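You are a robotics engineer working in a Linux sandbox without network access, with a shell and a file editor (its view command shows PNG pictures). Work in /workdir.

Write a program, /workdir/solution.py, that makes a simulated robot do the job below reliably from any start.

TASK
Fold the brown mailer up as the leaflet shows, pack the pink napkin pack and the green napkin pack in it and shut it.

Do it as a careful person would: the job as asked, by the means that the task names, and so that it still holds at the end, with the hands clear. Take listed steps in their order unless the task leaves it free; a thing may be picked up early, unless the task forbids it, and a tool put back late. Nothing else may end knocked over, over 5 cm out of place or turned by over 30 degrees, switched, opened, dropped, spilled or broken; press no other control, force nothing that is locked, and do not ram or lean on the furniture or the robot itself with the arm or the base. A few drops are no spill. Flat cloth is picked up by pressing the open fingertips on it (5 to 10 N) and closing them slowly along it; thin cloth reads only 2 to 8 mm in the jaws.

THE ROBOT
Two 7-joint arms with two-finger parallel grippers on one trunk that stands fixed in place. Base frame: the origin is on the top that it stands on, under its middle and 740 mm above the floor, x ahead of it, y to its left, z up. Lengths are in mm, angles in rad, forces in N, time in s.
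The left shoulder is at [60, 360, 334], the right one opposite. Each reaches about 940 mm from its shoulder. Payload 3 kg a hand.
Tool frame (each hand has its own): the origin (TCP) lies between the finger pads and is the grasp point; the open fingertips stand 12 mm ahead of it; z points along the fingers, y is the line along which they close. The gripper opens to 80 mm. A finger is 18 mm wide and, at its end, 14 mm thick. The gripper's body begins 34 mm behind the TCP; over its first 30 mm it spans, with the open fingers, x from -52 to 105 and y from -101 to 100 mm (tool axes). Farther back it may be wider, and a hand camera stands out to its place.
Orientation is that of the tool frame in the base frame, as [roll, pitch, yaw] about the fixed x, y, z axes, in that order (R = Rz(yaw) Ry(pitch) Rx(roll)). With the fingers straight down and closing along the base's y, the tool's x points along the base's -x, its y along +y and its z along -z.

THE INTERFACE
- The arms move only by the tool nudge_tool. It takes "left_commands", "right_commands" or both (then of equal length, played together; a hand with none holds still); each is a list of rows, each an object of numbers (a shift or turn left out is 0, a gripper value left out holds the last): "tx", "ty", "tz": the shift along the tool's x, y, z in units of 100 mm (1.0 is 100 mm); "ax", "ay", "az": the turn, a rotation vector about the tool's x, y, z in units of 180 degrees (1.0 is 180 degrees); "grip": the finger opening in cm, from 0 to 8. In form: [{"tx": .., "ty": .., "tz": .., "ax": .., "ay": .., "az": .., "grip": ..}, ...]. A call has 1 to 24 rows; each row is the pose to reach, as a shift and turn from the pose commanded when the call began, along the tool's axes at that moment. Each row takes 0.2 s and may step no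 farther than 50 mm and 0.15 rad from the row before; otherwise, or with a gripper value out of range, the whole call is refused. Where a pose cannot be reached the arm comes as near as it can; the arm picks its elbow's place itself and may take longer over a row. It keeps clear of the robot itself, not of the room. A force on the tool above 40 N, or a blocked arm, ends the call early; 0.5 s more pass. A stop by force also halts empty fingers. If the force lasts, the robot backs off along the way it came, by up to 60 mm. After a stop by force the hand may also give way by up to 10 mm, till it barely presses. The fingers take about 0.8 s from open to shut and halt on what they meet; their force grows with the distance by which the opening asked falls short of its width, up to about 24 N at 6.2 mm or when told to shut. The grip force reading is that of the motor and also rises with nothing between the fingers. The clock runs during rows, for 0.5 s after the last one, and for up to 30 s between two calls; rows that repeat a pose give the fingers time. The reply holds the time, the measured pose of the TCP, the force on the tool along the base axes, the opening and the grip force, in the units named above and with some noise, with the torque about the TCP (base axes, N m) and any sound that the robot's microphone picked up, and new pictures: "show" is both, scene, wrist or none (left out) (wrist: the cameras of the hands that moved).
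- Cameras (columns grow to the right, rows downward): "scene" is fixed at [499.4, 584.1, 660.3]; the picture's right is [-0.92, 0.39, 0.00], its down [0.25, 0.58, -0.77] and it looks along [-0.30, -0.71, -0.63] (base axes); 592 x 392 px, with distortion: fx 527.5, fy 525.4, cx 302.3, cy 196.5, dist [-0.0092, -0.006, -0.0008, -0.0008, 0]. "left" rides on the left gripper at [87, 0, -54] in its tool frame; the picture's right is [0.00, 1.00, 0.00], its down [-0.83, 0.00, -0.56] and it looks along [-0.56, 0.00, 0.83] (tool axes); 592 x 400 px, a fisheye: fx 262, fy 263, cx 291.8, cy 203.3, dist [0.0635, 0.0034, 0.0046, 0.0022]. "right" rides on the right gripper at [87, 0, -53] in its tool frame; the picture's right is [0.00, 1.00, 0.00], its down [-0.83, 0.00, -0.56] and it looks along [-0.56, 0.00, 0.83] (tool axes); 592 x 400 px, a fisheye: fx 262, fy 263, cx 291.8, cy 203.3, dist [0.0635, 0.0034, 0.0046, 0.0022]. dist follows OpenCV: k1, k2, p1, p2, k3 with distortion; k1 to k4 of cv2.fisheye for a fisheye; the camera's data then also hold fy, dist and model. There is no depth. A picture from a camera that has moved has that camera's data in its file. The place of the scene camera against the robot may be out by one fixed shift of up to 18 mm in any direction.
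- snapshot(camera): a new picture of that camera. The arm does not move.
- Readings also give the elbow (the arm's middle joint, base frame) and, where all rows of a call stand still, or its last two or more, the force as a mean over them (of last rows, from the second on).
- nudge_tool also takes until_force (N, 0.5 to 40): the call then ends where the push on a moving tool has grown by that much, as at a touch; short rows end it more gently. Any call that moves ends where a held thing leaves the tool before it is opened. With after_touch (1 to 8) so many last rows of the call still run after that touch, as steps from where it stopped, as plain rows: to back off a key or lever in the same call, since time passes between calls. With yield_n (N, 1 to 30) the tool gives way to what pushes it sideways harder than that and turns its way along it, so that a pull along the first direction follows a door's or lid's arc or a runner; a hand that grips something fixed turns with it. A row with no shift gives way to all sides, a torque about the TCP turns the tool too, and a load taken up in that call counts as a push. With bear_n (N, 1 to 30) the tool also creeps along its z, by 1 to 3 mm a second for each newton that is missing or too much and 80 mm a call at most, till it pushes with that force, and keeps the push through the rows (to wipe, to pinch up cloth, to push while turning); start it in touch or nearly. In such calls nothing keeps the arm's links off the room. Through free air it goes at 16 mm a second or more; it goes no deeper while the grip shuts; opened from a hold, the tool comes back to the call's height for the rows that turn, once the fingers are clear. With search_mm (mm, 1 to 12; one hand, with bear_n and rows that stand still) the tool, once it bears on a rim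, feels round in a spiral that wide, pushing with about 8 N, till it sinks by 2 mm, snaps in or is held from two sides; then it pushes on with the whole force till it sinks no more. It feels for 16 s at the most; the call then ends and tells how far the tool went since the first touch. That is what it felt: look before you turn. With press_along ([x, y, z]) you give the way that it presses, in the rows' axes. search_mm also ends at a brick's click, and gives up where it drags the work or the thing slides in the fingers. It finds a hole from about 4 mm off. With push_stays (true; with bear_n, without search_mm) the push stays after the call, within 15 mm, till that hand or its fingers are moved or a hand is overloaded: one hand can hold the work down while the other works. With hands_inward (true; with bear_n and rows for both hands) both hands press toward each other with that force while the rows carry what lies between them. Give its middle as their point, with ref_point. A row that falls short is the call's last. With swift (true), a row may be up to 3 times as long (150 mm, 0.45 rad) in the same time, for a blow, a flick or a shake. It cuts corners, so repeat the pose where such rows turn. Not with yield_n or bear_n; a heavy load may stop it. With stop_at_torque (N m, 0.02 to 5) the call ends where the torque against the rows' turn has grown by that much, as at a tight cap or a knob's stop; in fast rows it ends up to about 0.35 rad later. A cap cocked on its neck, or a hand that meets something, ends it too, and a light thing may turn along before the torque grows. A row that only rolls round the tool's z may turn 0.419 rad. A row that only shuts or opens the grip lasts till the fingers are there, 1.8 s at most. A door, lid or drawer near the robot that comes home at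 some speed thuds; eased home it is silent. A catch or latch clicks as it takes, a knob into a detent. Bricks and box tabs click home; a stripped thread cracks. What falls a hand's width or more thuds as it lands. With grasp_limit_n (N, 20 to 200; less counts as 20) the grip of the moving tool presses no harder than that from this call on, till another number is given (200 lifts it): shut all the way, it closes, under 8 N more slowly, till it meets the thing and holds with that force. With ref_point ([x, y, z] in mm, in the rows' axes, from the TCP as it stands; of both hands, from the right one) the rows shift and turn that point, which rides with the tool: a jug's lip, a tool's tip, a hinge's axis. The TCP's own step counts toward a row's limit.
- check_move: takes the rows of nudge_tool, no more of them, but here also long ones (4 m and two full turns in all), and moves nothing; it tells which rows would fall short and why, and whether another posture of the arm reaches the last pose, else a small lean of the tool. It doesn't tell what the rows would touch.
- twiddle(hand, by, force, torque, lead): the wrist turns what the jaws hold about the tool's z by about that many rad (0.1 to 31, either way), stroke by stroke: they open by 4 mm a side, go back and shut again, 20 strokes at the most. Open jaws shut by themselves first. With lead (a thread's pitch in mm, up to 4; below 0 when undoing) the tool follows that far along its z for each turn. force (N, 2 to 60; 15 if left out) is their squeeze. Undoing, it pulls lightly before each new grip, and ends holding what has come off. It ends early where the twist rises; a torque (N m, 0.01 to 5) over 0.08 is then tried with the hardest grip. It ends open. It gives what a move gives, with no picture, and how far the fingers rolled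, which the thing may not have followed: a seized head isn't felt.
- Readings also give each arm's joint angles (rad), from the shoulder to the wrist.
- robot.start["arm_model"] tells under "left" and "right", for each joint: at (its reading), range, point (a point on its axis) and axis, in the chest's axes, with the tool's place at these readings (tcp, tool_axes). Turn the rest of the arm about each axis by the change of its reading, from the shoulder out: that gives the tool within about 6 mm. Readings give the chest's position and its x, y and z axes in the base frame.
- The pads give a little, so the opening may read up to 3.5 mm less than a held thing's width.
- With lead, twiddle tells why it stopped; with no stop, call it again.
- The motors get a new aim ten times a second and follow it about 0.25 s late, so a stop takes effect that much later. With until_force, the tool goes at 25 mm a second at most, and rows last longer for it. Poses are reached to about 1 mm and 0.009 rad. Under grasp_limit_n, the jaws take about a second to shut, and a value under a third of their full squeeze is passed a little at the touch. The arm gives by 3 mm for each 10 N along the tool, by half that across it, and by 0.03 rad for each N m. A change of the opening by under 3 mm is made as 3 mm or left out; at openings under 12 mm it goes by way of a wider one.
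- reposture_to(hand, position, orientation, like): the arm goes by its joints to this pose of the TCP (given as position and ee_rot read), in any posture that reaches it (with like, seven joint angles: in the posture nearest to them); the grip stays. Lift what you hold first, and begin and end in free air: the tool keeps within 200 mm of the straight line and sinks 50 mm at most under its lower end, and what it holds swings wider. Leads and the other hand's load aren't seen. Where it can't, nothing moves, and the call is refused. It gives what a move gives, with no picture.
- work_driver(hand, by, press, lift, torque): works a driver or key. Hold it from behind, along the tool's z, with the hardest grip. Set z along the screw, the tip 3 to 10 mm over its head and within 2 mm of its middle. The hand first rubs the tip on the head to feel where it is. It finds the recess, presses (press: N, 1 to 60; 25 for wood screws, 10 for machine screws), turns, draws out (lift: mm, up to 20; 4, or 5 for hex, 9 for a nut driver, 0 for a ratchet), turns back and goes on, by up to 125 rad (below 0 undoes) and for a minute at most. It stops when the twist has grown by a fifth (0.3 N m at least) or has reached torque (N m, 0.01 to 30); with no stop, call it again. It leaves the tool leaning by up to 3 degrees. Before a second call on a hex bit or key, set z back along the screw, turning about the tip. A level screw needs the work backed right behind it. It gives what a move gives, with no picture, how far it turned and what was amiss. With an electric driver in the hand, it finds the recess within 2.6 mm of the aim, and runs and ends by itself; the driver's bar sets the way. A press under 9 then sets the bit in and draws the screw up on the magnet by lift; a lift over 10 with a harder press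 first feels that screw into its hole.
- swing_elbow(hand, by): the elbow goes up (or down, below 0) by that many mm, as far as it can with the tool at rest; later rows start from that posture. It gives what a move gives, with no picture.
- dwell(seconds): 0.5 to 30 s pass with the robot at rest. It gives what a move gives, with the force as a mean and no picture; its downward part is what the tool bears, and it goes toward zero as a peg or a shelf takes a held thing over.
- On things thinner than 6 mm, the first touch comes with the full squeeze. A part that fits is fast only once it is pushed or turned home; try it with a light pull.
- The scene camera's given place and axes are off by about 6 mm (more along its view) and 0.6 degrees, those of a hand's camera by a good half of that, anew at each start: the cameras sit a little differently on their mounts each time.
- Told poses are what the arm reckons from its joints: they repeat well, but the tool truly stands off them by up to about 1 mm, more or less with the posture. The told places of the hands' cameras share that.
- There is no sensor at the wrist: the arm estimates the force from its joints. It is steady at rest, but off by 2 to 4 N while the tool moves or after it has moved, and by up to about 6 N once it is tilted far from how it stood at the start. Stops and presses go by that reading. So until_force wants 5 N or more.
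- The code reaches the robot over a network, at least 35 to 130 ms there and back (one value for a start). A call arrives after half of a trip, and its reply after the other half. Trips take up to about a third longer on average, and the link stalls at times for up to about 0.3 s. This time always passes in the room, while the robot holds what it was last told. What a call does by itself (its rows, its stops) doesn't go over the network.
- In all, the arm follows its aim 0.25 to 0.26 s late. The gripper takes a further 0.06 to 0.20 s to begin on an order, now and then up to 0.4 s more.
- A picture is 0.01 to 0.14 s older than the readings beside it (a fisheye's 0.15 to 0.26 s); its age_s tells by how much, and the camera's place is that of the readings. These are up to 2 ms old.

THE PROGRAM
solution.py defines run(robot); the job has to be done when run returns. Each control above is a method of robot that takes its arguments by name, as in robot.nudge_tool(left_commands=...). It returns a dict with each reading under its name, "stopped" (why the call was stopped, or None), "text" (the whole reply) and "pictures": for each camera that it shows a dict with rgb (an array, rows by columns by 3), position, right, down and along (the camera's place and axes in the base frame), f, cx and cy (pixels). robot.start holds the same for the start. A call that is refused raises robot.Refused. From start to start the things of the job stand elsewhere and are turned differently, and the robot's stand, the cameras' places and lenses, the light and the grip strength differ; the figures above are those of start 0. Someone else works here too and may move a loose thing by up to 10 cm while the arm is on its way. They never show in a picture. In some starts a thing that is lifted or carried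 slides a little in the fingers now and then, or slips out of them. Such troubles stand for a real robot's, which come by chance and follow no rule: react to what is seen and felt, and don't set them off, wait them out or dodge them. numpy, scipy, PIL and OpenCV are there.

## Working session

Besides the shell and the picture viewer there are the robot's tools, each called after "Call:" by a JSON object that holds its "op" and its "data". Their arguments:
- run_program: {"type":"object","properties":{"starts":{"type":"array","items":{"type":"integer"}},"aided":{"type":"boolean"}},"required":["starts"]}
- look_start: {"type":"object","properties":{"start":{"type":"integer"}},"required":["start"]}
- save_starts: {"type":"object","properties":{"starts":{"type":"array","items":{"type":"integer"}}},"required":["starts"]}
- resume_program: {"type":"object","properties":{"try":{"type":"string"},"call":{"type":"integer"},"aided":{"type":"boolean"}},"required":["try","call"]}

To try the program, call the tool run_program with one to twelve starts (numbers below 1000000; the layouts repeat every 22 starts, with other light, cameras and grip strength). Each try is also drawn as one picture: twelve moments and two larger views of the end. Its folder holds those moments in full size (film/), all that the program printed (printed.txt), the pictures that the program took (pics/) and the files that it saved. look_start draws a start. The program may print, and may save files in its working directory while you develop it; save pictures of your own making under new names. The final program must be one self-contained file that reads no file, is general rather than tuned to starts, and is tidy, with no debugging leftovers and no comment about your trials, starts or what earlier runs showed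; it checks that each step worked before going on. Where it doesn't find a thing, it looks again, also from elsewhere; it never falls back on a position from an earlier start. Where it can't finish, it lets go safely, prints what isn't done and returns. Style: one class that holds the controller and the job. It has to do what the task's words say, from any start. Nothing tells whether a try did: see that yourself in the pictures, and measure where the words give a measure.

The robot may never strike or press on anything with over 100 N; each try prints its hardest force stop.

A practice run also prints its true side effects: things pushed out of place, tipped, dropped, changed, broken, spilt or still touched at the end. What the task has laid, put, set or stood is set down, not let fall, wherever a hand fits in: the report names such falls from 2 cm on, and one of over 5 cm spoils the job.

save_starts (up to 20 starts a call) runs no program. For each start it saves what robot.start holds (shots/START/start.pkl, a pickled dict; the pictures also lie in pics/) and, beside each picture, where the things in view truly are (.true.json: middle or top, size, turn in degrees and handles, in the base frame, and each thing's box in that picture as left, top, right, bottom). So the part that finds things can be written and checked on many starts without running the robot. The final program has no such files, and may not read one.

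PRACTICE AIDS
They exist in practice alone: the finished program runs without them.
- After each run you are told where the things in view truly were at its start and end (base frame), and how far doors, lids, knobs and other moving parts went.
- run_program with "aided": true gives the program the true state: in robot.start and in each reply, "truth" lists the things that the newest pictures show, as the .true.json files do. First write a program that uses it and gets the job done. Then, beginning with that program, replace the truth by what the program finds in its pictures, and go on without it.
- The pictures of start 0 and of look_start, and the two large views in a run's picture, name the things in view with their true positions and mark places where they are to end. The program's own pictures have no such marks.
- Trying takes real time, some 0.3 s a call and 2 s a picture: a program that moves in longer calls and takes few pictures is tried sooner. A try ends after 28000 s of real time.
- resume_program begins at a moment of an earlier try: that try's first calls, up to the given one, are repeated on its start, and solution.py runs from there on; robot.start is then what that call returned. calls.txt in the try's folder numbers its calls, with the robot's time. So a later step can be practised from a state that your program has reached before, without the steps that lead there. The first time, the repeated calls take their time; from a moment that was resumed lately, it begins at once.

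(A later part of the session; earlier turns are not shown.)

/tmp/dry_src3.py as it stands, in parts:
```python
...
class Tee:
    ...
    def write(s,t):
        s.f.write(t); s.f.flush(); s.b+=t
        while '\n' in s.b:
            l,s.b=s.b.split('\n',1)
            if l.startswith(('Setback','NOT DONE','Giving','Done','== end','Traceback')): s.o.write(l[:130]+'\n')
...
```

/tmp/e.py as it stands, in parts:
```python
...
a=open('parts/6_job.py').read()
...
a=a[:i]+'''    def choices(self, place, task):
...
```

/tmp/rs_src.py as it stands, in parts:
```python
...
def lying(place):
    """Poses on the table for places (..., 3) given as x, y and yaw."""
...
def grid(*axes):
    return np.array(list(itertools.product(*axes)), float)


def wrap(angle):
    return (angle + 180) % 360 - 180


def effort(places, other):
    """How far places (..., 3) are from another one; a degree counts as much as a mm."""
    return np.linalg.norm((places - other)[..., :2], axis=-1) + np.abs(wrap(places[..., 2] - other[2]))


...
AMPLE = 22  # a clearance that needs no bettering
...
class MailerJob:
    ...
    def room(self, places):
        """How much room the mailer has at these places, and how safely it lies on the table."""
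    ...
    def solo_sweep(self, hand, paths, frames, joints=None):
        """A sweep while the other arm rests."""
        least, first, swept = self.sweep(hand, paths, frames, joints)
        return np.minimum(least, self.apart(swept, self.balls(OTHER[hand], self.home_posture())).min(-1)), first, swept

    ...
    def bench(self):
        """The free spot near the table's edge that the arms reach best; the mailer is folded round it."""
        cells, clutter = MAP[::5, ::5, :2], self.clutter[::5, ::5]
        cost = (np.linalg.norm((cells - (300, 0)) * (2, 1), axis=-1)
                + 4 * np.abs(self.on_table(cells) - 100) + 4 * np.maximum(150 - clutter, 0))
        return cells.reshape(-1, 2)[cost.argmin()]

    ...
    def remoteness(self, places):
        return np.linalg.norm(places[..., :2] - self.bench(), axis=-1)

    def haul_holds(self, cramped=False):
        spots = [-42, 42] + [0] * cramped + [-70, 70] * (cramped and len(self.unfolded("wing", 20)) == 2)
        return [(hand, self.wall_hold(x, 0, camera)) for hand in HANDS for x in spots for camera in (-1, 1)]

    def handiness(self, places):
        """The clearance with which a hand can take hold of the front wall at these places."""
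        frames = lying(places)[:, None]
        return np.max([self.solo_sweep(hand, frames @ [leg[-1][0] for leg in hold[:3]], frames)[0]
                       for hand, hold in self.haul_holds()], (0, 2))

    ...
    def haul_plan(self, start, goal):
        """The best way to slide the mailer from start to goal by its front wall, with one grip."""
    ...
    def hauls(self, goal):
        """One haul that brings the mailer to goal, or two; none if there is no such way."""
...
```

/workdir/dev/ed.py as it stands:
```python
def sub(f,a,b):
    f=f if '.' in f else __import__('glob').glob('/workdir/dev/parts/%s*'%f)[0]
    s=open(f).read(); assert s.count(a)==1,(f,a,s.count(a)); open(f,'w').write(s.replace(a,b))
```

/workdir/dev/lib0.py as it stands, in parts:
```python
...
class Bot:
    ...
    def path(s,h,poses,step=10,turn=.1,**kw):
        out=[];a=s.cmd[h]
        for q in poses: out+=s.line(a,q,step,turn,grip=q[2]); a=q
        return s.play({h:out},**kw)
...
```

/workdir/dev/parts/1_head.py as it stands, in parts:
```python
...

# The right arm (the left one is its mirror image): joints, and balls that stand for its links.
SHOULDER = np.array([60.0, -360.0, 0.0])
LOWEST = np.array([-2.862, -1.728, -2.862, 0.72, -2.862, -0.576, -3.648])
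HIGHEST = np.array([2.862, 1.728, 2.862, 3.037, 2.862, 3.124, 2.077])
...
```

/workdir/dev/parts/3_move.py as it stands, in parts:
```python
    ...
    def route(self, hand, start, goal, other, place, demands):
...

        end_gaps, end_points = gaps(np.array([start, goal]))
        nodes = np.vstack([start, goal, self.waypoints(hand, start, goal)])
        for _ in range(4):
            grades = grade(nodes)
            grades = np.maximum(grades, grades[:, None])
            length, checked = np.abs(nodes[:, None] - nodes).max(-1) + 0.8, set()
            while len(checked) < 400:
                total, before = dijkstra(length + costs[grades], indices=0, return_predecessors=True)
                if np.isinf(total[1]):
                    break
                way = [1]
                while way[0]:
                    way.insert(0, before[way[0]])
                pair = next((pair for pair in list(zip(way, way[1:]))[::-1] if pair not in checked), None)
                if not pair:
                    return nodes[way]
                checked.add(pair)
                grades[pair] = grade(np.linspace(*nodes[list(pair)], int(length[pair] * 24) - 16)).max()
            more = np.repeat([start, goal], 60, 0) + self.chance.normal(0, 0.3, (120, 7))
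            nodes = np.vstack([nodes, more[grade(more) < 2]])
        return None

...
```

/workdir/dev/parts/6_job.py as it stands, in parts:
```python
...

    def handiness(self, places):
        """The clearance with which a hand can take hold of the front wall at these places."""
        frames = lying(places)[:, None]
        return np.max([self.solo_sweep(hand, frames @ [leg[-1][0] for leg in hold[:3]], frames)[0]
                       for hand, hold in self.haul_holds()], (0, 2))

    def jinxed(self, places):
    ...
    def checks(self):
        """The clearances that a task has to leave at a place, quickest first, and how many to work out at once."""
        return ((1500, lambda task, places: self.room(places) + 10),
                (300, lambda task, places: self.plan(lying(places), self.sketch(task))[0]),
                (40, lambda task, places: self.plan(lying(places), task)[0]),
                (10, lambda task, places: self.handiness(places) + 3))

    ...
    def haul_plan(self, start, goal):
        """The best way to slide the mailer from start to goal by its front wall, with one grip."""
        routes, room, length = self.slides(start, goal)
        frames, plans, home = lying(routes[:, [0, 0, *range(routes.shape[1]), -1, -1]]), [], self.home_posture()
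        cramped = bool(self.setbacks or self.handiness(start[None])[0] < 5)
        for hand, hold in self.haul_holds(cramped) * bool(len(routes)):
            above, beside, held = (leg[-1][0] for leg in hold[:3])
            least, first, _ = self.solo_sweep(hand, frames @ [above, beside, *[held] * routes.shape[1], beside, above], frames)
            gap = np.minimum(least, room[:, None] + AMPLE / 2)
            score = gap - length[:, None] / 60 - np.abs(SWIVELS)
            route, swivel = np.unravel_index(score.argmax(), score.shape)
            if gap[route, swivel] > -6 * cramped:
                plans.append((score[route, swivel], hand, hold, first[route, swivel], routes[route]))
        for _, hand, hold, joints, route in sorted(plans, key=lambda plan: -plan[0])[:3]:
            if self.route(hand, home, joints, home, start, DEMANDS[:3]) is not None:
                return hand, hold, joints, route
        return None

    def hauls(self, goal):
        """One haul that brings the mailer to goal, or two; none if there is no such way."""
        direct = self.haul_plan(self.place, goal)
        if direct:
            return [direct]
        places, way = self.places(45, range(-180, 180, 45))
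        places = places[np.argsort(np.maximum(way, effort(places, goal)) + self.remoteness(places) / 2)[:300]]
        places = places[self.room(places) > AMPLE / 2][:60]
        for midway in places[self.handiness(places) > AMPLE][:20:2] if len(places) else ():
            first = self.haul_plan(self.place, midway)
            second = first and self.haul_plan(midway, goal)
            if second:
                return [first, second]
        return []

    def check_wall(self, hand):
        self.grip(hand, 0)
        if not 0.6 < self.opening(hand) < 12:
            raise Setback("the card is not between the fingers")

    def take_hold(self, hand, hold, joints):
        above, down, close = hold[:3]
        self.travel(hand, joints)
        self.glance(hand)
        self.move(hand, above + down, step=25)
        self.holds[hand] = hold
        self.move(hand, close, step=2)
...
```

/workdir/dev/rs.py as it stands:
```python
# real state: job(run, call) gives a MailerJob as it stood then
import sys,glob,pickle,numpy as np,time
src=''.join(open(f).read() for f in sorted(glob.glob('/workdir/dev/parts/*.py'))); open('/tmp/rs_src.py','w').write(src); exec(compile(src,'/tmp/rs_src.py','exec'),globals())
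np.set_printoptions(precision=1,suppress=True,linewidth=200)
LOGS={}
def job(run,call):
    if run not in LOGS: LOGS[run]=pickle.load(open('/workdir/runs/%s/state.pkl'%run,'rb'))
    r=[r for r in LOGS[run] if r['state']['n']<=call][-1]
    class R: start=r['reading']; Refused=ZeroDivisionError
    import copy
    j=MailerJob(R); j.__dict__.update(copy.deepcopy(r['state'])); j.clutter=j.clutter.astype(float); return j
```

```bash
cd /workdir/dev; cat > t60.py <<'E'
from rs import *
for run,lo,hi in (('067_start47',930,985),('067_start60',985,1047)):
    job(run,lo)
    for r in LOGS[run]:
        n=r['state']['n']
        if lo<=n<=hi:
            rd=r['reading']; print(run,n,'L',np.round(rd['left_joint angles'],2).tolist(),np.round(rd['left_position']),'R',np.round(rd['right_position']))
E
python3 t60.py; ls /workdir/runs/067_start60/pics | tail -n 12; ls /workdir/runs/067_start60/film
```

```text
067_start47 930 L [1.07, -0.18, -0.05, 2.19, 0.04, 1.18, -2.43] [310. -55. 359.] R [ 170. -750.  342.]
067_start47 931 L [1.07, -0.18, -0.05, 2.19, 0.04, 1.18, -2.43] [310. -55. 359.] R [ 170. -750.  342.]
067_start47 932 L [1.04, 0.42, 0.0, 1.49, 0.07, 1.56, -2.92] [ 352. -177.  317.] R [ 170. -750.  342.]
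067_start47 933 L [1.04, 0.41, 0.0, 1.49, 0.07, 1.55, -2.92] [ 352. -177.  317.] R [ 170. -750.  342.]
067_start47 934 L [1.04, 0.41, 0.0, 1.49, 0.07, 1.55, -2.92] [ 352. -177.  317.] R [ 170. -750.  342.]
067_start47 934 L [1.04, 0.41, 0.0, 1.49, 0.07, 1.55, -2.92] [ 352. -177.  317.] R [ 170. -750.  342.]
067_start47 934 L [1.04, 0.41, 0.0, 1.49, 0.07, 1.55, -2.92] [ 352. -177.  317.] R [ 170. -750.  342.]
067_start47 935 L [1.46, -0.08, -0.32, 1.83, -0.33, 1.44, -2.63] [340. -97. 464.] R [ 170. -750.  342.]
067_start47 936 L [2.19, -0.53, -0.96, 2.16, -0.73, 1.29, -2.34] [343. -52. 414.] R [ 170. -750.  342.]
067_start47 937 L [2.85, -0.97, -1.51, 2.49, -1.13, 1.13, -2.04] [154. -69. 181.] R [ 170. -750.  342.]
067_start47 938 L [2.85, -0.97, -1.51, 2.49, -1.13, 1.13, -2.04] [154. -69. 181.] R [ 170. -750.  342.]
067_start47 939 L [2.85, -0.97, -1.51, 2.49, -1.13, 1.13, -2.04] [154. -69. 181.] R [ 170. -750.  342.]
067_start47 940 L [2.85, -0.97, -1.51, 2.49, -1.13, 1.13, -2.04] [154. -69. 181.] R [ 170. -750.  342.]
067_start47 941 L [2.74, -0.96, -1.38, 2.59, -1.08, 1.16, -1.95] [135. -38. 200.] R [ 170. -750.  342.]
067_start47 942 L [2.67, -1.0, -1.45, 2.64, -1.17, 1.09, -2.0] [157. -24. 174.] R [ 170. -750.  342.]
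067_start47 943 L [2.64, -1.0, -1.45, 2.65, -1.17, 1.08, -2.02] [164. -21. 175.] R [ 170. -750.  342.]
067_start47 944 L [2.57, -1.03, -1.31, 2.64, -1.06, 1.18, -2.06] [166. -18. 219.] R [ 170. -750.  342.]
067_start47 945 L [2.57, -1.03, -1.31, 2.64, -1.06, 1.18, -2.06] [166. -18. 219.] R [ 170. -750.  342.]
067_start47 946 L [1.25, -0.81, -0.85, 2.6, -0.68, 1.12, -1.83] [435. 240. 328.] R [ 170. -750.  342.]
067_start47 947 L [-0.01, -0.64, -0.44, 2.54, -0.35, 1.11, -1.56] [398. 556. 370.] R [ 170. -750.  342.]
067_start47 948 L [-1.25, -0.44, -0.04, 2.5, -0.02, 1.09, -1.28] [170. 750. 342.] R [ 170. -750.  342.]
067_start47 949 L [-0.5, -0.48, -0.05, 2.52, -0.0, 1.11, -1.39] [396. 567. 348.] R [ 170. -750.  342.]
067_start47 950 L [0.2, -0.53, -0.03, 2.54, 0.04, 1.14, -1.52] [435. 288. 354.] R [ 170. -750.  342.]
067_start47 951 L [0.9, -0.58, 0.0, 2.56, 0.08, 1.16, -1.66] [280.  63. 360.] R [ 170. -750.  342.]
067_start47 952 L [0.9, -0.58, 0.0, 2.56, 0.08, 1.16, -1.66] [280.  63. 360.] R [ 170. -750.  342.]
067_start47 953 L [0.9, -0.58, 0.0, 2.56, 0.08, 1.16, -1.66] [280.  63. 360.] R [ 170. -750.  342.]
067_start47 954 L [0.96, -0.08, 0.01, 2.03, 0.08, 1.36, -2.28] [327. -60. 374.] R [ 169. -750.  342.]
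067_start47 955 L [1.07, 0.41, -0.02, 1.5, 0.09, 1.55, -2.9] [ 348. -178.  316.] R [ 169. -750.  342.]
067_start47 956 L [1.07, 0.41, -0.02, 1.5, 0.09, 1.55, -2.9] [ 348. -177.  317.] R [ 170. -750.  342.]
067_start47 957 L [1.07, 0.41, -0.02, 1.5, 0.09, 1.55, -2.9] [ 348. -177.  317.] R [ 170. -750.  342.]
067_start47 957 L [1.07, 0.41, -0.02, 1.5, 0.09, 1.55, -2.9] [ 348. -177.  317.] R [ 170. -750.  342.]
067_start47 958 L [0.75, 0.21, 0.12, 2.09, 0.04, 1.0, -1.6] [402. -58. 215.] R [ 170. -750.  342.]
067_start47 959 L [0.61, 0.0, 0.09, 2.68, 0.0, 0.45, -0.31] [377.  93. 134.] R [ 170. -750.  342.]
067_start47 960 L [0.63, -0.13, 0.35, 2.94, 0.14, 0.32, -0.16] [257.  93. 114.] R [ 170. -750.  342.]
067_start47 961 L [0.63, -0.13, 0.35, 2.94, 0.14, 0.32, -0.16] [257.  92. 114.] R [ 170. -750.  342.]
067_start47 962 L [0.63, -0.13, 0.35, 2.94, 0.14, 0.32, -0.16] [257.  92. 114.] R [ 170. -750.  342.]
067_start47 963 L [0.77, 0.22, 0.1, 2.88, -0.46, 0.05, 0.33] [240.  83.  39.] R [ 170. -750.  342.]
067_start47 964 L [0.83, 0.22, 0.1, 2.88, -0.46, 0.05, 0.39] [223.  72.  39.] R [ 170. -750.  342.]
067_start47 965 L [0.83, 0.22, 0.1, 2.88, -0.46, 0.05, 0.39] [223.  72.  39.] R [ 170. -750.  342.]
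067_start47 966 L [0.65, 0.24, 0.18, 2.83, -0.52, 0.08, 0.08] [258.  77.  39.] R [ 170. -750.  342.]
067_start47 967 L [0.58, 0.25, 0.19, 2.81, -0.51, 0.09, 0.01] [279.  84.  39.] R [ 170. -750.  342.]
067_start47 968 L [0.34, -0.07, 0.53, 2.86, 0.1, 0.34, -0.48] [297.  90. 114.] R [ 170. -750.  342.]
067_start47 969 L [0.83, -0.44, 0.0, 2.45, 0.07, 1.17, -2.04] [324.  54. 359.] R [ 170. -750.  342.]
067_start47 970 L [0.83, -0.44, 0.0, 2.45, 0.07, 1.17, -2.03] [324.  54. 359.] R [ 170. -750.  342.]
067_start47 971 L [0.83, -0.44, 0.0, 2.45, 0.07, 1.17, -2.03] [324.  54. 359.] R [ 170. -750.  342.]
067_start47 972 L [1.08, 0.43, 0.07, 1.47, -0.01, 1.57, -3.09] [ 316. -195.  316.] R [ 170. -750.  342.]
067_start47 973 L [1.21, 0.43, -0.1, 1.47, 0.05, 1.57, -3.12] [ 316. -195.  317.] R [ 170. -750.  342.]
067_start47 974 L [1.21, 0.43, -0.1, 1.47, 0.05, 1.57, -3.12] [ 316. -195.  316.] R [ 170. -750.  342.]
067_start47 975 L [1.21, 0.43, -0.1, 1.47, 0.05, 1.57, -3.12] [ 316. -195.  316.] R [ 170. -750.  342.]
067_start47 975 L [1.21, 0.43, -0.1, 1.47, 0.05, 1.57, -3.12] [ 316. -195.  316.] R [ 170. -750.  342.]
067_start47 976 L [1.47, -0.0, -0.29, 1.87, -0.25, 1.43, -2.89] [ 304. -112.  405.] R [ 170. -750.  342.]
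067_start47 977 L [1.96, -0.42, -0.72, 2.28, -0.52, 1.27, -2.68] [280. -39. 377.] R [ 170. -750.  342.]
067_start47 978 L [2.4, -0.83, -1.07, 2.67, -0.81, 1.11, -2.46] [154.  -2. 250.] R [ 170. -750.  342.]
067_start47 979 L [2.39, -0.83, -1.08, 2.67, -0.81, 1.11, -2.46] [155.  -2. 250.] R [ 170. -750.  342.]
067_start47 980 L [2.39, -0.83, -1.08, 2.67, -0.81, 1.11, -2.46] [155.  -2. 250.] R [ 170. -750.  342.]
067_start47 981 L [2.45, -0.74, -1.22, 2.72, -0.89, 0.96, -2.44] [155.  -2. 200.] R [ 170. -750.  342.]
067_start47 982 L [2.46, -0.68, -1.37, 2.73, -0.97, 0.84, -2.48] [183.   7. 164.] R [ 170. -750.  342.]
067_start47 984 L [2.45, -1.11, -1.89, 2.59, -0.86, 0.8, -3.02] [245.  27.  84.] R [ 170. -750.  342.]
067_start47 985 L [2.68, -0.68, -1.9, 2.65, -1.25, 0.68, -2.52] [261.  33.  73.] R [ 170. -750.  342.]
067_start60 985 L [0.96, -0.18, 0.03, 2.19, 0.06, 1.18, -2.4] [317. -50. 359.] R [ 170. -749.  342.]
067_start60 986 L [1.0, 0.42, 0.02, 1.49, 0.08, 1.56, -2.88] [ 368. -169.  317.] R [ 170. -750.  342.]
067_start60 987 L [1.0, 0.42, 0.02, 1.49, 0.08, 1.55, -2.88] [ 368. -169.  317.] R [ 170. -750.  342.]
067_start60 988 L [1.0, 0.42, 0.02, 1.49, 0.08, 1.55, -2.88] [ 368. -169.  317.] R [ 170. -750.  342.]
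067_start60 988 L [1.0, 0.42, 0.02, 1.49, 0.08, 1.55, -2.88] [ 368. -169.  317.] R [ 170. -750.  342.]
067_start60 989 L [1.48, 0.03, -0.37, 1.83, -0.25, 1.36, -2.64] [ 346. -121.  414.] R [ 170. -749.  342.]
067_start60 990 L [2.14, -0.33, -0.95, 2.17, -0.53, 1.14, -2.43] [320. -86. 381.] R [ 170. -750.  342.]
067_start60 991 L [2.8, -0.73, -1.5, 2.5, -0.87, 0.94, -2.17] [156. -71. 189.] R [ 170. -750.  342.]
067_start60 992 L [2.8, -0.73, -1.5, 2.5, -0.87, 0.94, -2.17] [156. -71. 190.] R [ 170. -750.  342.]
067_start60 993 L [2.8, -0.73, -1.5, 2.5, -0.87, 0.94, -2.17] [156. -71. 190.] R [ 170. -750.  342.]
067_start60 994 L [2.71, -0.76, -1.35, 2.47, -0.8, 1.06, -2.21] [159. -71. 236.] R [ 170. -750.  342.]
067_start60 995 L [2.71, -0.76, -1.35, 2.47, -0.8, 1.06, -2.21] [159. -71. 236.] R [ 170. -750.  342.]
067_start60 996 L [1.68, -0.65, -0.99, 2.49, -0.57, 1.04, -2.01] [411. 102. 313.] R [ 170. -750.  342.]
067_start60 997 L [0.69, -0.59, -0.66, 2.48, -0.38, 1.07, -1.77] [481. 374. 357.] R [ 170. -750.  342.]
067_start60 998 L [-0.3, -0.52, -0.34, 2.49, -0.19, 1.08, -1.53] [381. 615. 366.] R [ 170. -750.  342.]
067_start60 999 L [-1.25, -0.44, -0.04, 2.5, -0.01, 1.09, -1.28] [170. 750. 342.] R [ 170. -750.  342.]
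067_start60 1000 L [-0.52, -0.49, -0.05, 2.52, 0.0, 1.11, -1.39] [393. 570. 348.] R [ 170. -750.  342.]
067_start60 1001 L [0.15, -0.53, -0.0, 2.54, 0.05, 1.13, -1.52] [437. 296. 354.] R [ 170. -750.  342.]
067_start60 1002 L [0.87, -0.57, 0.0, 2.55, 0.08, 1.17, -1.65] [290.  69. 360.] R [ 170. -750.  342.]
067_start60 1003 L [0.87, -0.57, 0.0, 2.55, 0.08, 1.17, -1.65] [290.  69. 359.] R [ 170. -750.  342.]
067_start60 1004 L [0.87, -0.57, 0.0, 2.55, 0.08, 1.17, -1.65] [290.  69. 359.] R [ 170. -750.  342.]
067_start60 1005 L [0.93, -0.08, 0.01, 2.02, 0.08, 1.36, -2.26] [342. -52. 374.] R [ 170. -750.  342.]
067_start60 1006 L [1.05, 0.42, -0.04, 1.49, 0.11, 1.56, -2.9] [ 369. -168.  317.] R [ 170. -750.  342.]
067_start60 1007 L [1.05, 0.42, -0.04, 1.49, 0.11, 1.55, -2.9] [ 369. -168.  317.] R [ 170. -750.  342.]
067_start60 1008 L [1.05, 0.42, -0.04, 1.49, 0.11, 1.55, -2.9] [ 369. -168.  317.] R [ 170. -750.  342.]
067_start60 1009 L [0.98, -0.18, 0.01, 2.2, 0.06, 1.18, -2.39] [317. -50. 359.] R [ 170. -750.  342.]
067_start60 1010 L [0.98, -0.18, 0.01, 2.19, 0.05, 1.18, -2.39] [317. -50. 359.] R [ 170. -750.  342.]
067_start60 1011 L [0.98, -0.18, 0.01, 2.19, 0.05, 1.18, -2.39] [317. -50. 359.] R [ 170. -750.  342.]
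067_start60 1012 L [0.97, 0.42, 0.06, 1.49, 0.06, 1.56, -2.87] [ 368. -168.  317.] R [ 170. -750.  342.]
067_start60 1013 L [0.97, 0.42, 0.06, 1.49, 0.06, 1.56, -2.86] [ 368. -168.  317.] R [ 170. -750.  342.]
067_start60 1014 L [0.97, 0.42, 0.06, 1.49, 0.06, 1.56, -2.86] [ 368. -168.  317.] R [ 170. -750.  342.]
067_start60 1014 L [0.97, 0.42, 0.06, 1.49, 0.06, 1.56, -2.86] [ 368. -168.  317.] R [ 170. -750.  342.]
067_start60 1015 L [0.41, 0.25, 0.6, 2.11, -0.08, 0.97, -2.92] [348. -99. 208.] R [ 170. -750.  342.]
067_start60 1016 L [-0.09, 0.09, 1.08, 2.72, -0.21, 0.39, -2.98] [266.  16. 114.] R [ 170. -750.  342.]
067_start60 1017 L [-0.09, 0.09, 1.08, 2.72, -0.21, 0.4, -2.98] [266.  15. 114.] R [ 170. -750.  342.]
067_start60 1018 L [-0.09, 0.09, 1.08, 2.72, -0.21, 0.4, -2.98] [266.  15. 114.] R [ 170. -750.  342.]
067_start60 1019 L [0.33, 0.39, 0.57, 2.62, -0.86, 0.28, -2.45] [250.   5.  39.] R [ 170. -750.  342.]
067_start60 1020 L [0.38, 0.39, 0.58, 2.62, -0.87, 0.28, -2.4] [231.  -6.  39.] R [ 170. -750.  342.]
067_start60 1021 L [0.38, 0.39, 0.58, 2.62, -0.87, 0.28, -2.4] [231.  -6.  39.] R [ 170. -750.  342.]
067_start60 1022 L [0.3, 0.43, 0.59, 2.56, -0.84, 0.32, -2.51] [272.  -6.  39.] R [ 170. -750.  342.]
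067_start60 1023 L [0.25, 0.43, 0.58, 2.56, -0.84, 0.31, -2.56] [290.   5.  39.] R [ 170. -750.  342.]
067_start60 1024 L [-0.13, 0.17, 1.01, 2.64, -0.36, 0.43, -2.96] [307.  16. 114.] R [ 170. -750.  342.]
067_start60 1025 L [0.38, -0.18, 0.49, 2.58, -0.15, 0.79, -2.36] [347.  54. 212.] R [ 170. -750.  342.]
067_start60 1026 L [0.87, -0.52, 0.0, 2.52, 0.08, 1.16, -1.76] [298.  59. 359.] R [ 170. -750.  342.]
067_start60 1027 L [0.87, -0.52, 0.0, 2.52, 0.08, 1.16, -1.76] [298.  59. 359.] R [ 170. -750.  342.]
067_start60 1028 L [0.87, -0.52, 0.0, 2.52, 0.08, 1.16, -1.76] [298.  59. 359.] R [ 170. -750.  342.]
067_start60 1029 L [0.98, -0.04, -0.01, 1.98, 0.07, 1.37, -2.35] [339. -67. 372.] R [ 170. -750.  342.]
067_start60 1030 L [1.08, 0.44, -0.03, 1.45, 0.08, 1.57, -2.96] [ 349. -186.  316.] R [ 170. -750.  342.]
067_start60 1031 L [1.08, 0.44, -0.03, 1.46, 0.08, 1.57, -2.95] [ 349. -186.  317.] R [ 170. -750.  342.]
067_start60 1032 L [1.08, 0.44, -0.03, 1.46, 0.08, 1.57, -2.95] [ 349. -186.  317.] R [ 170. -750.  342.]
067_start60 1033 L [1.07, -0.16, -0.05, 2.17, 0.04, 1.18, -2.46] [311. -62. 360.] R [ 170. -750.  342.]
067_start60 1034 L [1.07, -0.16, -0.05, 2.17, 0.04, 1.18, -2.46] [311. -62. 360.] R [ 170. -750.  342.]
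067_start60 1035 L [1.07, -0.16, -0.05, 2.17, 0.04, 1.18, -2.46] [311. -62. 360.] R [ 170. -750.  342.]
067_start60 1036 L [1.05, 0.44, 0.01, 1.45, 0.06, 1.57, -2.94] [ 349. -186.  317.] R [ 170. -750.  342.]
067_start60 1037 L [1.05, 0.44, 0.01, 1.45, 0.06, 1.57, -2.94] [ 349. -186.  317.] R [ 170. -750.  342.]
067_start60 1038 L [1.05, 0.44, 0.01, 1.45, 0.06, 1.57, -2.94] [ 349. -186.  317.] R [ 170. -750.  342.]
067_start60 1038 L [1.05, 0.44, 0.01, 1.45, 0.06, 1.57, -2.94] [ 349. -186.  317.] R [ 170. -750.  342.]
067_start60 1039 L [1.43, -0.07, -0.3, 1.8, -0.38, 1.44, -2.64] [354. -95. 474.] R [ 170. -750.  342.]
067_start60 1040 L [2.16, -0.54, -0.97, 2.15, -0.8, 1.3, -2.35] [374. -40. 424.] R [ 170. -750.  342.]
067_start60 1041 L [2.8, -1.04, -1.51, 2.48, -1.27, 1.17, -2.02] [192. -74. 182.] R [ 170. -750.  342.]
067_start60 1042 L [2.8, -1.04, -1.51, 2.48, -1.26, 1.17, -2.02] [193. -74. 183.] R [ 170. -750.  342.]
067_start60 1043 L [2.8, -1.04, -1.51, 2.48, -1.26, 1.17, -2.02] [193. -74. 183.] R [ 170. -750.  342.]
067_start60 1044 L [2.74, -1.05, -1.38, 2.58, -1.14, 1.23, -2.0] [146. -36. 201.] R [ 170. -750.  342.]
067_start60 1045 L [2.68, -1.06, -1.48, 2.62, -1.23, 1.18, -2.04] [172. -20. 165.] R [ 170. -750.  342.]
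067_start60 1047 L [2.35, -1.43, -1.9, 2.62, -1.27, 0.89, -2.57] [227.  14.  84.] R [ 170. -750.  342.]
917_right.json
917_right.png
939_right.json
939_right.png
943_right.json
943_right.png
960_left.json
960_left.png
972_left.json
972_left.png
977_left.json
977_left.png
00_0s.png
01_48s.png
02_105s.png
03_210s.png
04_338s.png
05_533s.png
06_751s.png
07_948s.png
08_1169s.png
09_1633s.png
10_2031s.png
11_2405s.png
```

```bash
cd /workdir/dev; cat > e70.py <<'E'
from ed import sub
sub('2','''        first, swept, least = joints, [], 999
''','''        postures, swept, least = [], [], 999
''')
sub('2','''            swept.append(balls)
        return least, first, np.stack(swept, 2)
''','''            postures.append(joints)
            swept.append(balls)
        return least, postures[0], np.stack(swept, 2)
''')
sub('2','''            least, _, swept = self.solo_sweep(hand, path[None], mailer[None, None], seeds[None])
''','''            least, (seeds,), swept = self.solo_sweep(hand, path[None], mailer[None, None], seeds[None])
''')
sub('6','''np.clip(length / 2.5, longest / 4, 64)''','''np.clip(length / 2.5, longest / 4, 60)''')
sub('3','''"grip": float(gap) / 10}''','''"grip": float(np.clip(gap, 0, 80)) / 10}''')
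E
python3 e70.py; cat > t61.py <<'E'
from rs import *
for call,goal in ((835,[200,-40,31.2]),(900,[200,-20,166.])):
    j=job('067_start52',call); j.setbacks=0; goal=np.array(goal)
    print('place',j.place,'bench',j.bench(),j.table,{k:round(v) for k,v in j.angles.items() if 'wing' in k or k=='lid'})
    t=time.time()
    places, way = j.places(45, range(-180, 180, 45))
    places = places[np.argsort(np.maximum(way, effort(places, goal)) + j.remoteness(places) / 2)[:300]]
    places = places[j.room(places) > AMPLE / 2][:60]
    h=j.handiness(places); print(np.c_[places,h][:30],time.time()-t)
    for m in places[h>AMPLE][:20:2]:
        t=time.time(); a=j.haul_plan(j.place,m); b=j.haul_plan(m,goal); print(m,a and a[0],b and b[0],round(time.time()-t,1))
E
OMP_NUM_THREADS=1 python3 t61.py
```

```text
place [184.3 -45.7 166.2] bench [200   0] [[ -1.    0.  440.3]
 [ -0.   -1.  442.9]
 [  1.   -0.  298.2]
 [  0.    1.  849.2]] {'lid': 6, 'left wing': 93, 'right wing': 0}
[[ 185.   -60.    76.2   37.8]
 [ 185.     0.   121.2   46.1]
 [ 185.     0.    76.2   26.5]
 [ 185.   -60.   121.2   86.7]
 [ 230.     0.   121.2   46.8]
 [ 230.   -60.   121.2   82.2]
 [ 230.     0.    76.2   44.7]
 [ 230.   -60.    76.2   27.2]
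 [ 184.3  -45.7  166.2   54.9]
 [ 140.   -60.    76.2   23.2]
 [ 185.   -60.    31.2   13.2]
 [ 185.   -60.   301.2   -8.3]
 [ 140.     0.    76.2   25. ]
 [ 185.     0.   256.2   -0.7]
 [ 185.     0.   301.2  -14.1]
 [ 185.     0.    31.2   69.2]
 [ 185.   -60.   166.2   53. ]
 [ 185.   -60.   256.2  -10.5]
 [ 230.     0.   166.2   74.9]
 [ 230.     0.   256.2   10.2]
 [ 230.   -60.   166.2  102.6]
 [ 230.   -60.   256.2   -4.5]
 [ 275.     0.   121.2   66.2]
 [ 230.     0.    31.2   83.5]
 [ 230.     0.   301.2   -4.8]
 [ 275.   -60.   121.2   73. ]
 [ 230.   -60.    31.2   21. ]
 [ 230.   -60.   301.2    3.6]
 [ 185.    60.   121.2    9.4]
 [ 185.  -120.    76.2   38.4]] 0.9270994663238525
[185.  -60.   76.2] None None 2.5
[185.    0.   76.2] None None 2.7
[230.    0.  121.2] left None 3.2
[230.    0.   76.2] None right 2.9
[184.3 -45.7 166.2] left None 3.4
[140.    0.   76.2] None right 3.1
[185.  -60.  166.2] left None 3.0
[230.  -60.  166.2] left None 3.5
[230.    0.   31.2] None right 3.6
[ 185.  -120.    76.2] None None 2.2
place [195.2 -34.6  31. ] bench [200   0] [[ -1.    0.  440.3]
 [ -0.   -1.  442.9]
 [  1.   -0.  298.2]
 [  0.    1.  849.2]] {'lid': 6, 'left wing': 80, 'right wing': 93}
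[[ 185.     0.    76.    26.6]
 [ 185.     0.   121.    46.1]
 [ 230.     0.    76.    44.9]
 [ 185.   -60.   121.    76.7]
 [ 230.     0.   121.    46.8]
 [ 185.   -60.    76.    37.7]
 [ 230.   -60.   121.    76.5]
 [ 185.     0.    31.    69.7]
 [ 185.     0.   -59.   -14. ]
 [ 195.2  -34.6   31.    33.1]
 [ 230.   -60.    76.    27.2]
 [ 185.     0.   166.    41.2]
 [ 185.     0.  -104.    -0.7]
 [ 140.     0.    76.    25.5]
 [ 230.     0.    31.    83.8]
 [ 230.     0.   -59.    -5. ]
 [ 185.   -60.   166.    53.1]
 [ 185.   -60.  -104.   -10.7]
 [ 230.     0.  -104.    10.1]
 [ 230.     0.   166.    75.1]
 [ 185.    60.    76.    59.7]
 [ 140.   -60.    76.    23. ]
 [ 275.     0.    76.    34.2]
 [ 185.   -60.    31.    13.4]
 [ 185.   -60.   -59.    -8.2]
 [ 230.    60.    76.    52.1]
 [ 230.   -60.  -104.    -4.6]
 [ 230.   -60.   166.   102.8]
 [ 185.     0.   -14.    -2.1]
 [ 275.     0.   121.    66.2]] 0.9482831954956055
[185.   0.  76.] None None 3.0
[230.   0.  76.] None None 3.4
[230.   0. 121.] None left 3.4
[230. -60. 121.] None left 3.5
[195.2 -34.6  31. ] right None 3.5
[185.   0. 166.] None left 3.6
[230.   0.  31.] right None 3.4
[230.   0. 166.] None left 3.6
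[140. -60.  76.] None left 3.9
[230.  60.  76.] None None 3.4
```

```bash
cd /workdir/dev; cat > e71.py <<'E'
from ed import sub
sub('6','''        """One haul that brings the mailer to goal, or two; none if there is no such way."""''','''        """One haul that brings the mailer to goal, or two or three; none if there is no such way."""''')
sub('6','''        for midway in places[self.handiness(places) > AMPLE][:20:2] if len(places) else ():
            first = self.haul_plan(self.place, midway)
            second = first and self.haul_plan(midway, goal)
            if second:
                return [first, second]
        return []
''','''        firsts, lasts = [], []
        for midway in places[self.handiness(places) > AMPLE][:10] if len(places) else ():
            first, last = self.haul_plan(self.place, midway), self.haul_plan(midway, goal)
            if first and last:
                return [first, last]
            firsts += [(midway, first)] * bool(first)
            lasts += [(midway, last)] * bool(last)
        pairs = sorted(itertools.product(firsts, lasts), key=lambda pair: effort(pair[0][0], pair[1][0]))
        for (start, first), (end, last) in pairs[:8]:
            middle = self.haul_plan(start, end)
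            if middle:
                return [first, middle, last]
        return []
''')
E
python3 e71.py; cat > t61.py <<'E'
from rs import *
for call,goals in ((835,([200,-40,31.2],[215,0,31.],[215,0,-14.])),(900,([200,-20,166.],[215,0,151.],[200,-40,181.]))):
    j=job('067_start52',call); j.setbacks=0
    for goal in goals:
        t=time.time(); r=j.hauls(np.array(goal)); print(goal,[(h,rt[-1]) for h,_,_,rt in r],round(time.time()-t))
E
OMP_NUM_THREADS=1 python3 t61.py &
cat > t62.py <<'E'
from rs import *
j=job('067_start52',835); j.setbacks=0
for x,y in ((230,0),(230,-60)):
  for hand,hold in j.haul_holds():
    places=grid([x],[y],range(0,181,15)); fr=lying(places)[:,None]
    least=j.solo_sweep(hand,fr@[leg[-1][0] for leg in hold[:3]],fr)[0]
    print(x,y,hand,np.round(hold[2][-1][0][0,[3,0]]),np.round(least.max(1)).astype(int),np.round(least[:,0]).astype(int))
E
sleep 2; OMP_NUM_THREADS=1 python3 t62.py; wait
```

```text
230 0 left [-42.  -1.] [-12 -17 -23 -23 -20 -13   8  37  34  62  93  77  45] [ -23  -24  -23  -25  -43 -132  -33  -23  -16   -8   15   45   44]
230 0 left [-42.   1.] [-12 -17 -23 -23 -20 -13   8  37  34  62  93  77  45] [-23 -24 -23 -25 -24 -24 -25 -23 -16  -8  15  45  44]
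230 0 left [42. -1.] [  2 -10  -9 -18  -5  -5  19  47  46  43  17  -2  -7] [-20 -23 -24 -25 -24 -76 -78 -16   6  36  15  -4 -12]
230 0 left [42.  1.] [  2 -10  -9 -18  -5  -5  19  47  46  43  17  -2  -7] [-20 -23 -24 -25 -24 -24 -25 -16   6  36  15  -4 -12]
230 0 right [-42.  -1.] [ -7  -2  17  43  46  47  19  -5  -5 -18  -9 -10   2] [-12  -4  15  36   6 -16 -25 -24 -24 -25 -24 -23 -20]
230 0 right [-42.   1.] [ -7  -2  17  43  46  47  19  -5  -5 -18  -9 -10   2] [-12  -4  15  36   6 -16 -78 -76 -24 -25 -24 -23 -20]
230 0 right [42. -1.] [ 45  77  84  62  34  37   8 -13 -20 -23 -23 -17  -9] [ 44  45  15  -8 -16 -23 -25 -24 -24 -25 -23 -24 -23]
230 0 right [42.  1.] [ 45  77  84  62  34  37   8 -13 -20 -23 -23 -17  -9] [  44   45   15   -8  -16  -23  -33 -132  -43  -25  -23  -24  -23]
230 -60 left [-42.  -1.] [-19 -20 -23 -23 -20 -13   9  38  71  99  99 102  74] [-23 -24 -23 -24 -62 -95 -25 -21 -15  -2  23  55  70]
230 -60 left [-42.   1.] [-19 -20 -23 -23 -20 -13   9  38  71  99  99 102  74] [-23 -24 -23 -24 -24 -24 -25 -21 -15  -2  23  55  70]
230 -60 left [42. -1.] [ -2 -13 -20 -20  -2  25  52  54  80  72  52  33  17] [ -21  -24  -24  -25  -24 -107  -45  -11   16   45   30   16    2]
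230 -60 left [42.  1.] [ -2 -13 -20 -20  -2  25  52  54  80  72  52  33  14] [-21 -24 -24 -25 -24 -24 -25 -11  16  45  30  16   2]
230 -60 right [-42.  -1.] [-26 -14 -25  -5  -7  -6 -13 -12 -23 -18  -8   6  17] [-76 -64 -42 -12  -7 -23 -24 -24 -25 -24 -24 -23 -18]
230 -60 right [-42.   1.] [-26 -14 -29  -5  -7 -24 -42 -24 -23 -18  -8   6  17] [ -76  -64  -42  -12   -7  -24 -137  -38  -25  -24  -24  -23  -18]
230 -60 right [42. -1.] [ -7  25  22  26  25   0 -14 -16 -19 -22 -16  -5 -16] [-10  24   4 -13 -17 -24 -25 -24 -24 -25 -24 -24 -22]
230 -60 right [42.  1.] [ -7  25  22  26  25   0 -14 -16 -19 -22 -16  -5 -16] [ -10   24    4  -13  -17  -24  -64 -105  -24  -25  -24  -24  -22]
[200, -40, 31.2] [('left', array([230. , -60. , 121.2])), ('left', array([230. ,   0. ,  76.2])), ('right', array([200. , -40. ,  31.2]))] 33
[215, 0, 31.0] [('left', array([230. , -60. , 121.2])), ('left', array([185. , -60. ,  76.2])), ('right', array([215.,   0.,  31.]))] 45
[215, 0, -14.0] [] 47
[200, -20, 166.0] [] 48
[215, 0, 151.0] [] 48
[200, -40, 181.0] [] 43
```

```bash
cd /workdir/dev; cat > t61.py <<'E'
from rs import *
import sys
call,goal=((835,[200,-40,31.2]),(900,[200,-20,166.]))[int(sys.argv[1])]
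j=job('067_start52',call); j.setbacks=0; goal=np.array(goal)
t=time.time()
places,way=j.places(30,range(-180,180,15))
places=places[np.argsort(np.maximum(way,effort(places,goal))+j.remoteness(places)/2)[:600]]
places=places[j.room(places)>AMPLE/2][:300]
fr=lying(places)[:,None]
h=np.max([j.solo_sweep(hand,fr@[leg[-1][0] for leg in hold[:3]],fr)[0] for hand,hold in j.haul_holds()],2).reshape(2,-1,len(places)).max(1)
print(len(places),time.time()-t)
o=np.argsort(-h.min(0))[:12]
for i in o:
    m=places[i]; a=j.haul_plan(j.place,m); b=j.haul_plan(m,goal); print(i,m,h[:,i],a and a[0],b and b[0])
E
OMP_NUM_THREADS=1 python3 t61.py 0 > /tmp/a0 & sleep 2; OMP_NUM_THREADS=1 python3 t61.py 1 > /tmp/a1; wait; cat /tmp/a0 /tmp/a1
```

```text
300 5.565063714981079
11 [170.    0.   91.2] [27.  28.1] None right
5 [200.    0.   91.2] [28.6 24.7] None right
283 [230.  -80.  181.2] [91.1 22.4] left None
191 [230.  -40.  196.2] [56.  21.8] left None
133 [260.  -40.   76.2] [19.4 28.3] None right
52 [140.  -40.   76.2] [19.1 19.3] None right
211 [140.   40.  121.2] [19.1 17.5] left None
232 [200.  -80.  181.2] [44.2 17.2] left None
86 [140.  -40.   61.2] [21.5 17.2] None right
149 [260.    0.   76.2] [16.6 37.9] None right
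24 [230.    0.   91.2] [21.2 16.4] None right
233 [230.    0.  196.2] [16.2 18.4] left None
300 5.597414016723633
10 [170.   0.  91.] [27.1 28.2] None left
0 [200.   0.  91.] [28.5 25. ] None left
234 [230. -40. 196.] [56.2 21.9] None left
111 [260. -40.  76.] [19.3 28.5] None None
112 [140. -40.  76.] [18.9 19.7] None left
208 [140.  40. 121.] [19.3 17.8] None left
156 [140. -40.  61.] [21.4 17.5] right None
279 [200. -80. 181.] [44.4 17.4] None left
9 [230.   0.  91.] [21.1 16.7] None left
93 [260.   0.  76.] [16.5 38.2] None None
251 [230.   0. 196.] [16.4 18.5] None left
267 [230.   0. -14.] [16.2 19.6] right None
```

```bash
cd /workdir/runs; python3 - <<'E'
import glob,re
for f in sorted(glob.glob('06[1367]_start*/log.txt')):
    t=open(f).read()
    if "== folding the lid" not in t: continue
    t=t[t.index("== folding the lid"):]; t=t.split('== folding the tuck')[0]
    out=[];cur=None
    for l in t.split('\n'):
        if l.startswith('prepared'):
            m=re.match(r'prepared (\w+) side (\w+) \[(.*?)\] hold \[(\d)\]',l); cur=' | %s%s h%s %s'%(m[1][0],m[2][0],m[4],','.join('%.0f'%float(v) for v in m[3].split())); out.append(cur)
        elif l.startswith('haul'): out.append(' H')
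        elif re.match(r'\d+ (take_hold|close|grip|leg|leave_hold|haul|kink_tuck)',l):
            m=re.findall(r' ([lr]w=-?\d+)',l)
            if m: out.append(' *%s:%s'%(l.split()[1],','.join(m)))
    print(f[:11],''.join(out))
E
```

```text
061_start50  | ll h2 322,-41,-149 H | lr h1 322,-41,-30 *leave_hold:lw=84 | ll h2 321,-40,-30
061_start54  H | ll h3 260,-80,-139 H H | lr h1 260,-39,-35 *leave_hold:lw=78 H H | ll h2 262,-42,-125 | ll h2 262,-43,-126
061_start56  | rl h1 219,10,-159 H H | lr h2 217,3,-38 H H | rl h1 213,-0,113 *leave_hold:rw=84
061_start57  | rr h2 302,9,-53 H | ll h1 305,-3,-128 H | ll h1 306,-0,-114
061_start58  H | ll h2 261,-23,-129 *take_hold:rw=-1 H | lr h1 262,-19,-39 *leave_hold:lw=83 H H | ll h1 262,23,-83
061_start62  | rr h2 362,16,-38 H | ll h2 351,0,-82 | rr h1 354,-0,-82
061_start65  H | ll h2 262,-20,-129 H | lr h1 264,-21,-40 *leave_hold:lw=84 H H | ll h1 263,20,-84
061_start67  | rr h2 297,33,-43 H | ll h1 323,18,-88 | ll h0 326,17,-88
061_start77  | rr h2 308,12,-56 H | ll h1 324,1,-115 | ll h0 325,-1,-116
063_start66  | ll h3 318,-16,-145 H | lr h1 306,0,-27 *leave_hold:lw=82 H | rr h1 307,-1,-87
063_start68  | rr h2 306,20,-44 H | ll h1 304,-1,-120 | ll h1 304,-2,-121
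063_start70  | ll h1 365,-16,-135 H | lr h1 350,3,-15 *leave_hold:lw=81 H | ll h1 354,1,-120 | ll h1 357,1,-119
063_start71  | rr h3 311,9,-39 H | ll h1 319,0,-130 H | ll h1 307,-3,-117
063_start73  | lr h1 308,14,-35 | rr h3 311,17,-33 H | ll h1 307,20,-122 | ll h1 308,20,-121
063_start75  H | ll h2 261,-39,-126 | ll h2 263,-40,-126 H | lr h1 264,-20,-37 *leave_hold:lw=86 H | ll h1 261,21,-82
063_start78  | rl h1 203,-14,-175 H H | lr h1 199,2,20 *leave_hold:lw=84 H H | rl h1 198,-2,110 *leave_hold:rw=86
063_start83  | ll h2 341,12,-152 H | lr h1 350,3,-16 *leave_hold:lw=81 H | ll h1 355,1,-120 | ll h1 359,0,-120
066_start25  H | rl h1 215,-2,160 H H | lr h2 200,42,-6 | lr h2 199,45,-6
066_start30  H H | rl h1 215,-0,-168 H H | lr h1 218,1,-19 *leave_hold:lw=86 H H | rl h0 215,-20,84
066_start31  | rl h1 271,-20,-158 H | lr h1 260,-19,-39 *leave_hold:lw=81 H | ll h2 262,-18,-129 | ll h2 262,-18,-130
066_start32  H | ll h2 264,-20,-128 H | lr h1 261,-20,-40 *leave_hold:lw=81 H | ll h2 259,-21,-131 | ll h0 259,-20,-132
066_start34  H | rl h1 214,-23,156 H H | lr h1 202,0,20 *leave_hold:lw=80 H H | rl h2 214,-22,-161 | rl h1 217,-26,-162 *leave_hold:rw=87
066_start36  | lr h1 263,11,-32 H | ll h2 244,-40,-138 H | ll h0 262,-21,-124
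066_start38  H | rl h1 213,-2,152 H H | lr h1 216,-18,32 *leave_hold:lw=84 H H | rl h0 213,-20,92
066_start42  H | ll h1 336,260,-102 H | lr h0 318,299,17 | lr h1 318,300,17 *leave_hold:lw=84
066_start43  | ll h1 279,-2,-95 H | lr h1 263,1,-34 *leave_hold:lw=83 H | ll h0 262,-17,-124
066_start64  H | ll h1 365,320,-87 H | lr h1 334,321,17 *leave_hold:lw=80 H | ll h1 350,319,-89 H | ll h1 410,359,-91
067_start47  H | rl h1 215,-1,157 H H | lr h1 216,1,20 *leave_hold:lw=80 H H | rl h1 213,-22,169 H | rl h0 199,-0,123
067_start52  H | rl h1 186,-42,167 H H | lr h1 198,-37,31 *leave_hold:lw=80
067_start56  H | rl h1 215,-2,156 H H | lr h1 200,2,22 *leave_hold:lw=87 H H | rl h1 200,-2,113 *leave_hold:rw=84
067_start60  | rl h1 215,10,-158 H H | lr h2 215,2,-24 H H | rl h1 198,0,111 *leave_hold:rw=85
067_start81  | lr h1 277,42,-4 H | ll h1 293,3,-124 | ll h1 293,3,-124
067_start88  | rr h2 308,36,-48 H | ll h1 290,0,-94 | ll h1 291,-1,-95
067_start90  | rr h2 300,13,-49 | rr h2 298,12,-48 | rr h2 297,11,-47 | rr h2 295,10,-46 H | ll h1 305,16,-90 | ll h1 307,17,-89
067_start94  | rr h2 306,19,-53 H | ll h1 307,19,-127 | rr h1 308,22,-128
067_start99  | rr h2 309,16,-53 H | ll h1 305,18,-128 | rr h1 307,18,-128
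```

```bash
cd /workdir/dev; cat > e72.py <<'E'
from ed import sub
src=open('parts/6_job.py').read()
a=src.index('    def hauls(self, goal):'); b=src.index('    def check_wall')
src=src[:a]+'''    def hauls(self, goal):
        """The hauls that bring the mailer to goal, one after the other; none if there is no such way."""
        direct = self.haul_plan(self.place, goal)
        if direct:
            return [direct]
        places, way = self.places(30, range(-180, 180, 15))
        places = places[np.argsort(np.maximum(way, effort(places, goal)) + self.remoteness(places) / 2)[:1500]]
        places = np.vstack([self.place, goal, places[self.room(places) > AMPLE / 2][:300]])
        grips, change = self.grips(places), places[:, None] - places
        costs = (1 + (wrap(change[..., 2]) / 70) ** 2 + np.linalg.norm(change[..., :2], axis=-1) / 300
                 + np.maximum(1.5 * AMPLE - np.minimum(grips[:, None], grips).max(-1), 0) / 12)
        plans = {(0, 1): None}
        for _ in range(16):
            pairs = cheapest_hops(costs)
            for start, end in pairs:
                if (start, end) not in plans:
                    plans[start, end] = self.haul_plan(places[start], places[end])
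                if not plans[start, end]:
                    costs += np.outer(effort(places, places[start]) < 50, effort(places, places[end]) < 50)
                    costs[start, end] = np.inf
                    break
            else:
                return [plans[pair] for pair in pairs]
        return []

'''+src[b:]
open('parts/6_job.py','w').write(src)
sub('6','''    def handiness(self, places):
        """The clearance with which a hand can take hold of the front wall at these places."""
        frames = lying(places)[:, None]
        return np.max([self.solo_sweep(hand, frames @ [leg[-1][0] for leg in hold[:3]], frames)[0]
                       for hand, hold in self.haul_holds()], (0, 2))
''','''    def grips(self, places):
        """For each place, the clearances of all ways in which a hand can take hold of the front wall."""
        frames = lying(places)[:, None]
        return np.hstack([self.solo_sweep(hand, frames @ [leg[-1][0] for leg in hold[:3]], frames)[0]
                          for hand, hold in self.haul_holds()])
''')
sub('6','self.handiness(places) + 3','self.grips(places).max(1) + 3')
sub('6','self.handiness(start[None])[0] < 5','self.grips(start[None]).max() < 5')
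sub('1','''

# The right arm (the left one''','''

def cheapest_hops(costs):
    """The pairs of nodes along the cheapest way from node 0 to node 1; none if there is no way."""
    total, before = dijkstra(costs, indices=0, return_predecessors=True)
    way = [1]
    while way[0] and np.isfinite(total[1]):
        way.insert(0, before[way[0]])
    return list(zip(way, way[1:]))


# The right arm (the left one''')
sub('3','''                total, before = dijkstra(length + costs[grades], indices=0, return_predecessors=True)
                if np.isinf(total[1]):
                    break
                way = [1]
                while way[0]:
                    way.insert(0, before[way[0]])
                pair = next((pair for pair in list(zip(way, way[1:]))[::-1] if pair not in checked), None)
                if not pair:
                    return nodes[way]
''','''                pairs = cheapest_hops(length + costs[grades])
                if not pairs:
                    break
                pair = next((pair for pair in pairs[::-1] if pair not in checked), None)
                if not pair:
                    return nodes[[0] + [end for _, end in pairs]]
''')
E
python3 e72.py; cat > t61.py <<'E'
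from rs import *
import sys
call,goals=((835,([200,-40,31.2],[215,0,31.],[215,0,-14.])),(900,([200,-20,166.],[215,0,151.],[200,-40,181.])))[int(sys.argv[1])]
j=job('067_start52',call); j.setbacks=0
for goal in goals:
    t=time.time(); r=j.hauls(np.array(goal)); print(goal,[(h,rt[-1]) for h,_,_,rt in r],round(time.time()-t))
E
OMP_NUM_THREADS=1 python3 t61.py 0 > /tmp/a0 2>&1 & sleep 2; OMP_NUM_THREADS=1 python3 t61.py 1 > /tmp/a1 2>&1; wait; cat /tmp/a0 /tmp/a1
```

```text
[200, -40, 31.2] [('left', array([200. ,   0. , 136.2])), ('left', array([170. ,   0. ,  91.2])), ('right', array([230. ,   0. ,  31.2])), ('right', array([200. , -40. ,  31.2]))] 16
[215, 0, 31.0] [('left', array([200. ,   0. , 136.2])), ('left', array([170. ,   0. ,  91.2])), ('right', array([230. ,  40. ,  61.2])), ('right', array([215.,   0.,  31.]))] 15
[215, 0, -14.0] [('left', array([200. ,   0. , 136.2])), ('left', array([170. ,   0. ,  91.2])), ('right', array([200. ,   0. ,  46.2])), ('right', array([215.,   0., -14.]))] 23
[200, -20, 166.0] [('right', array([230.,   0.,  31.])), ('right', array([170.,   0.,  91.])), ('left', array([170.,   0., 121.])), ('left', array([200., -20., 166.]))] 17
[215, 0, 151.0] [('right', array([200.,  80.,  46.])), ('right', array([170.,   0.,  91.])), ('left', array([170.,   0., 121.])), ('left', array([215.,   0., 151.]))] 16
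[200, -40, 181.0] [('right', array([230.,   0.,  31.])), ('right', array([170.,   0.,  91.])), ('left', array([200., -40., 136.])), ('left', array([200., -40., 181.]))] 14
```

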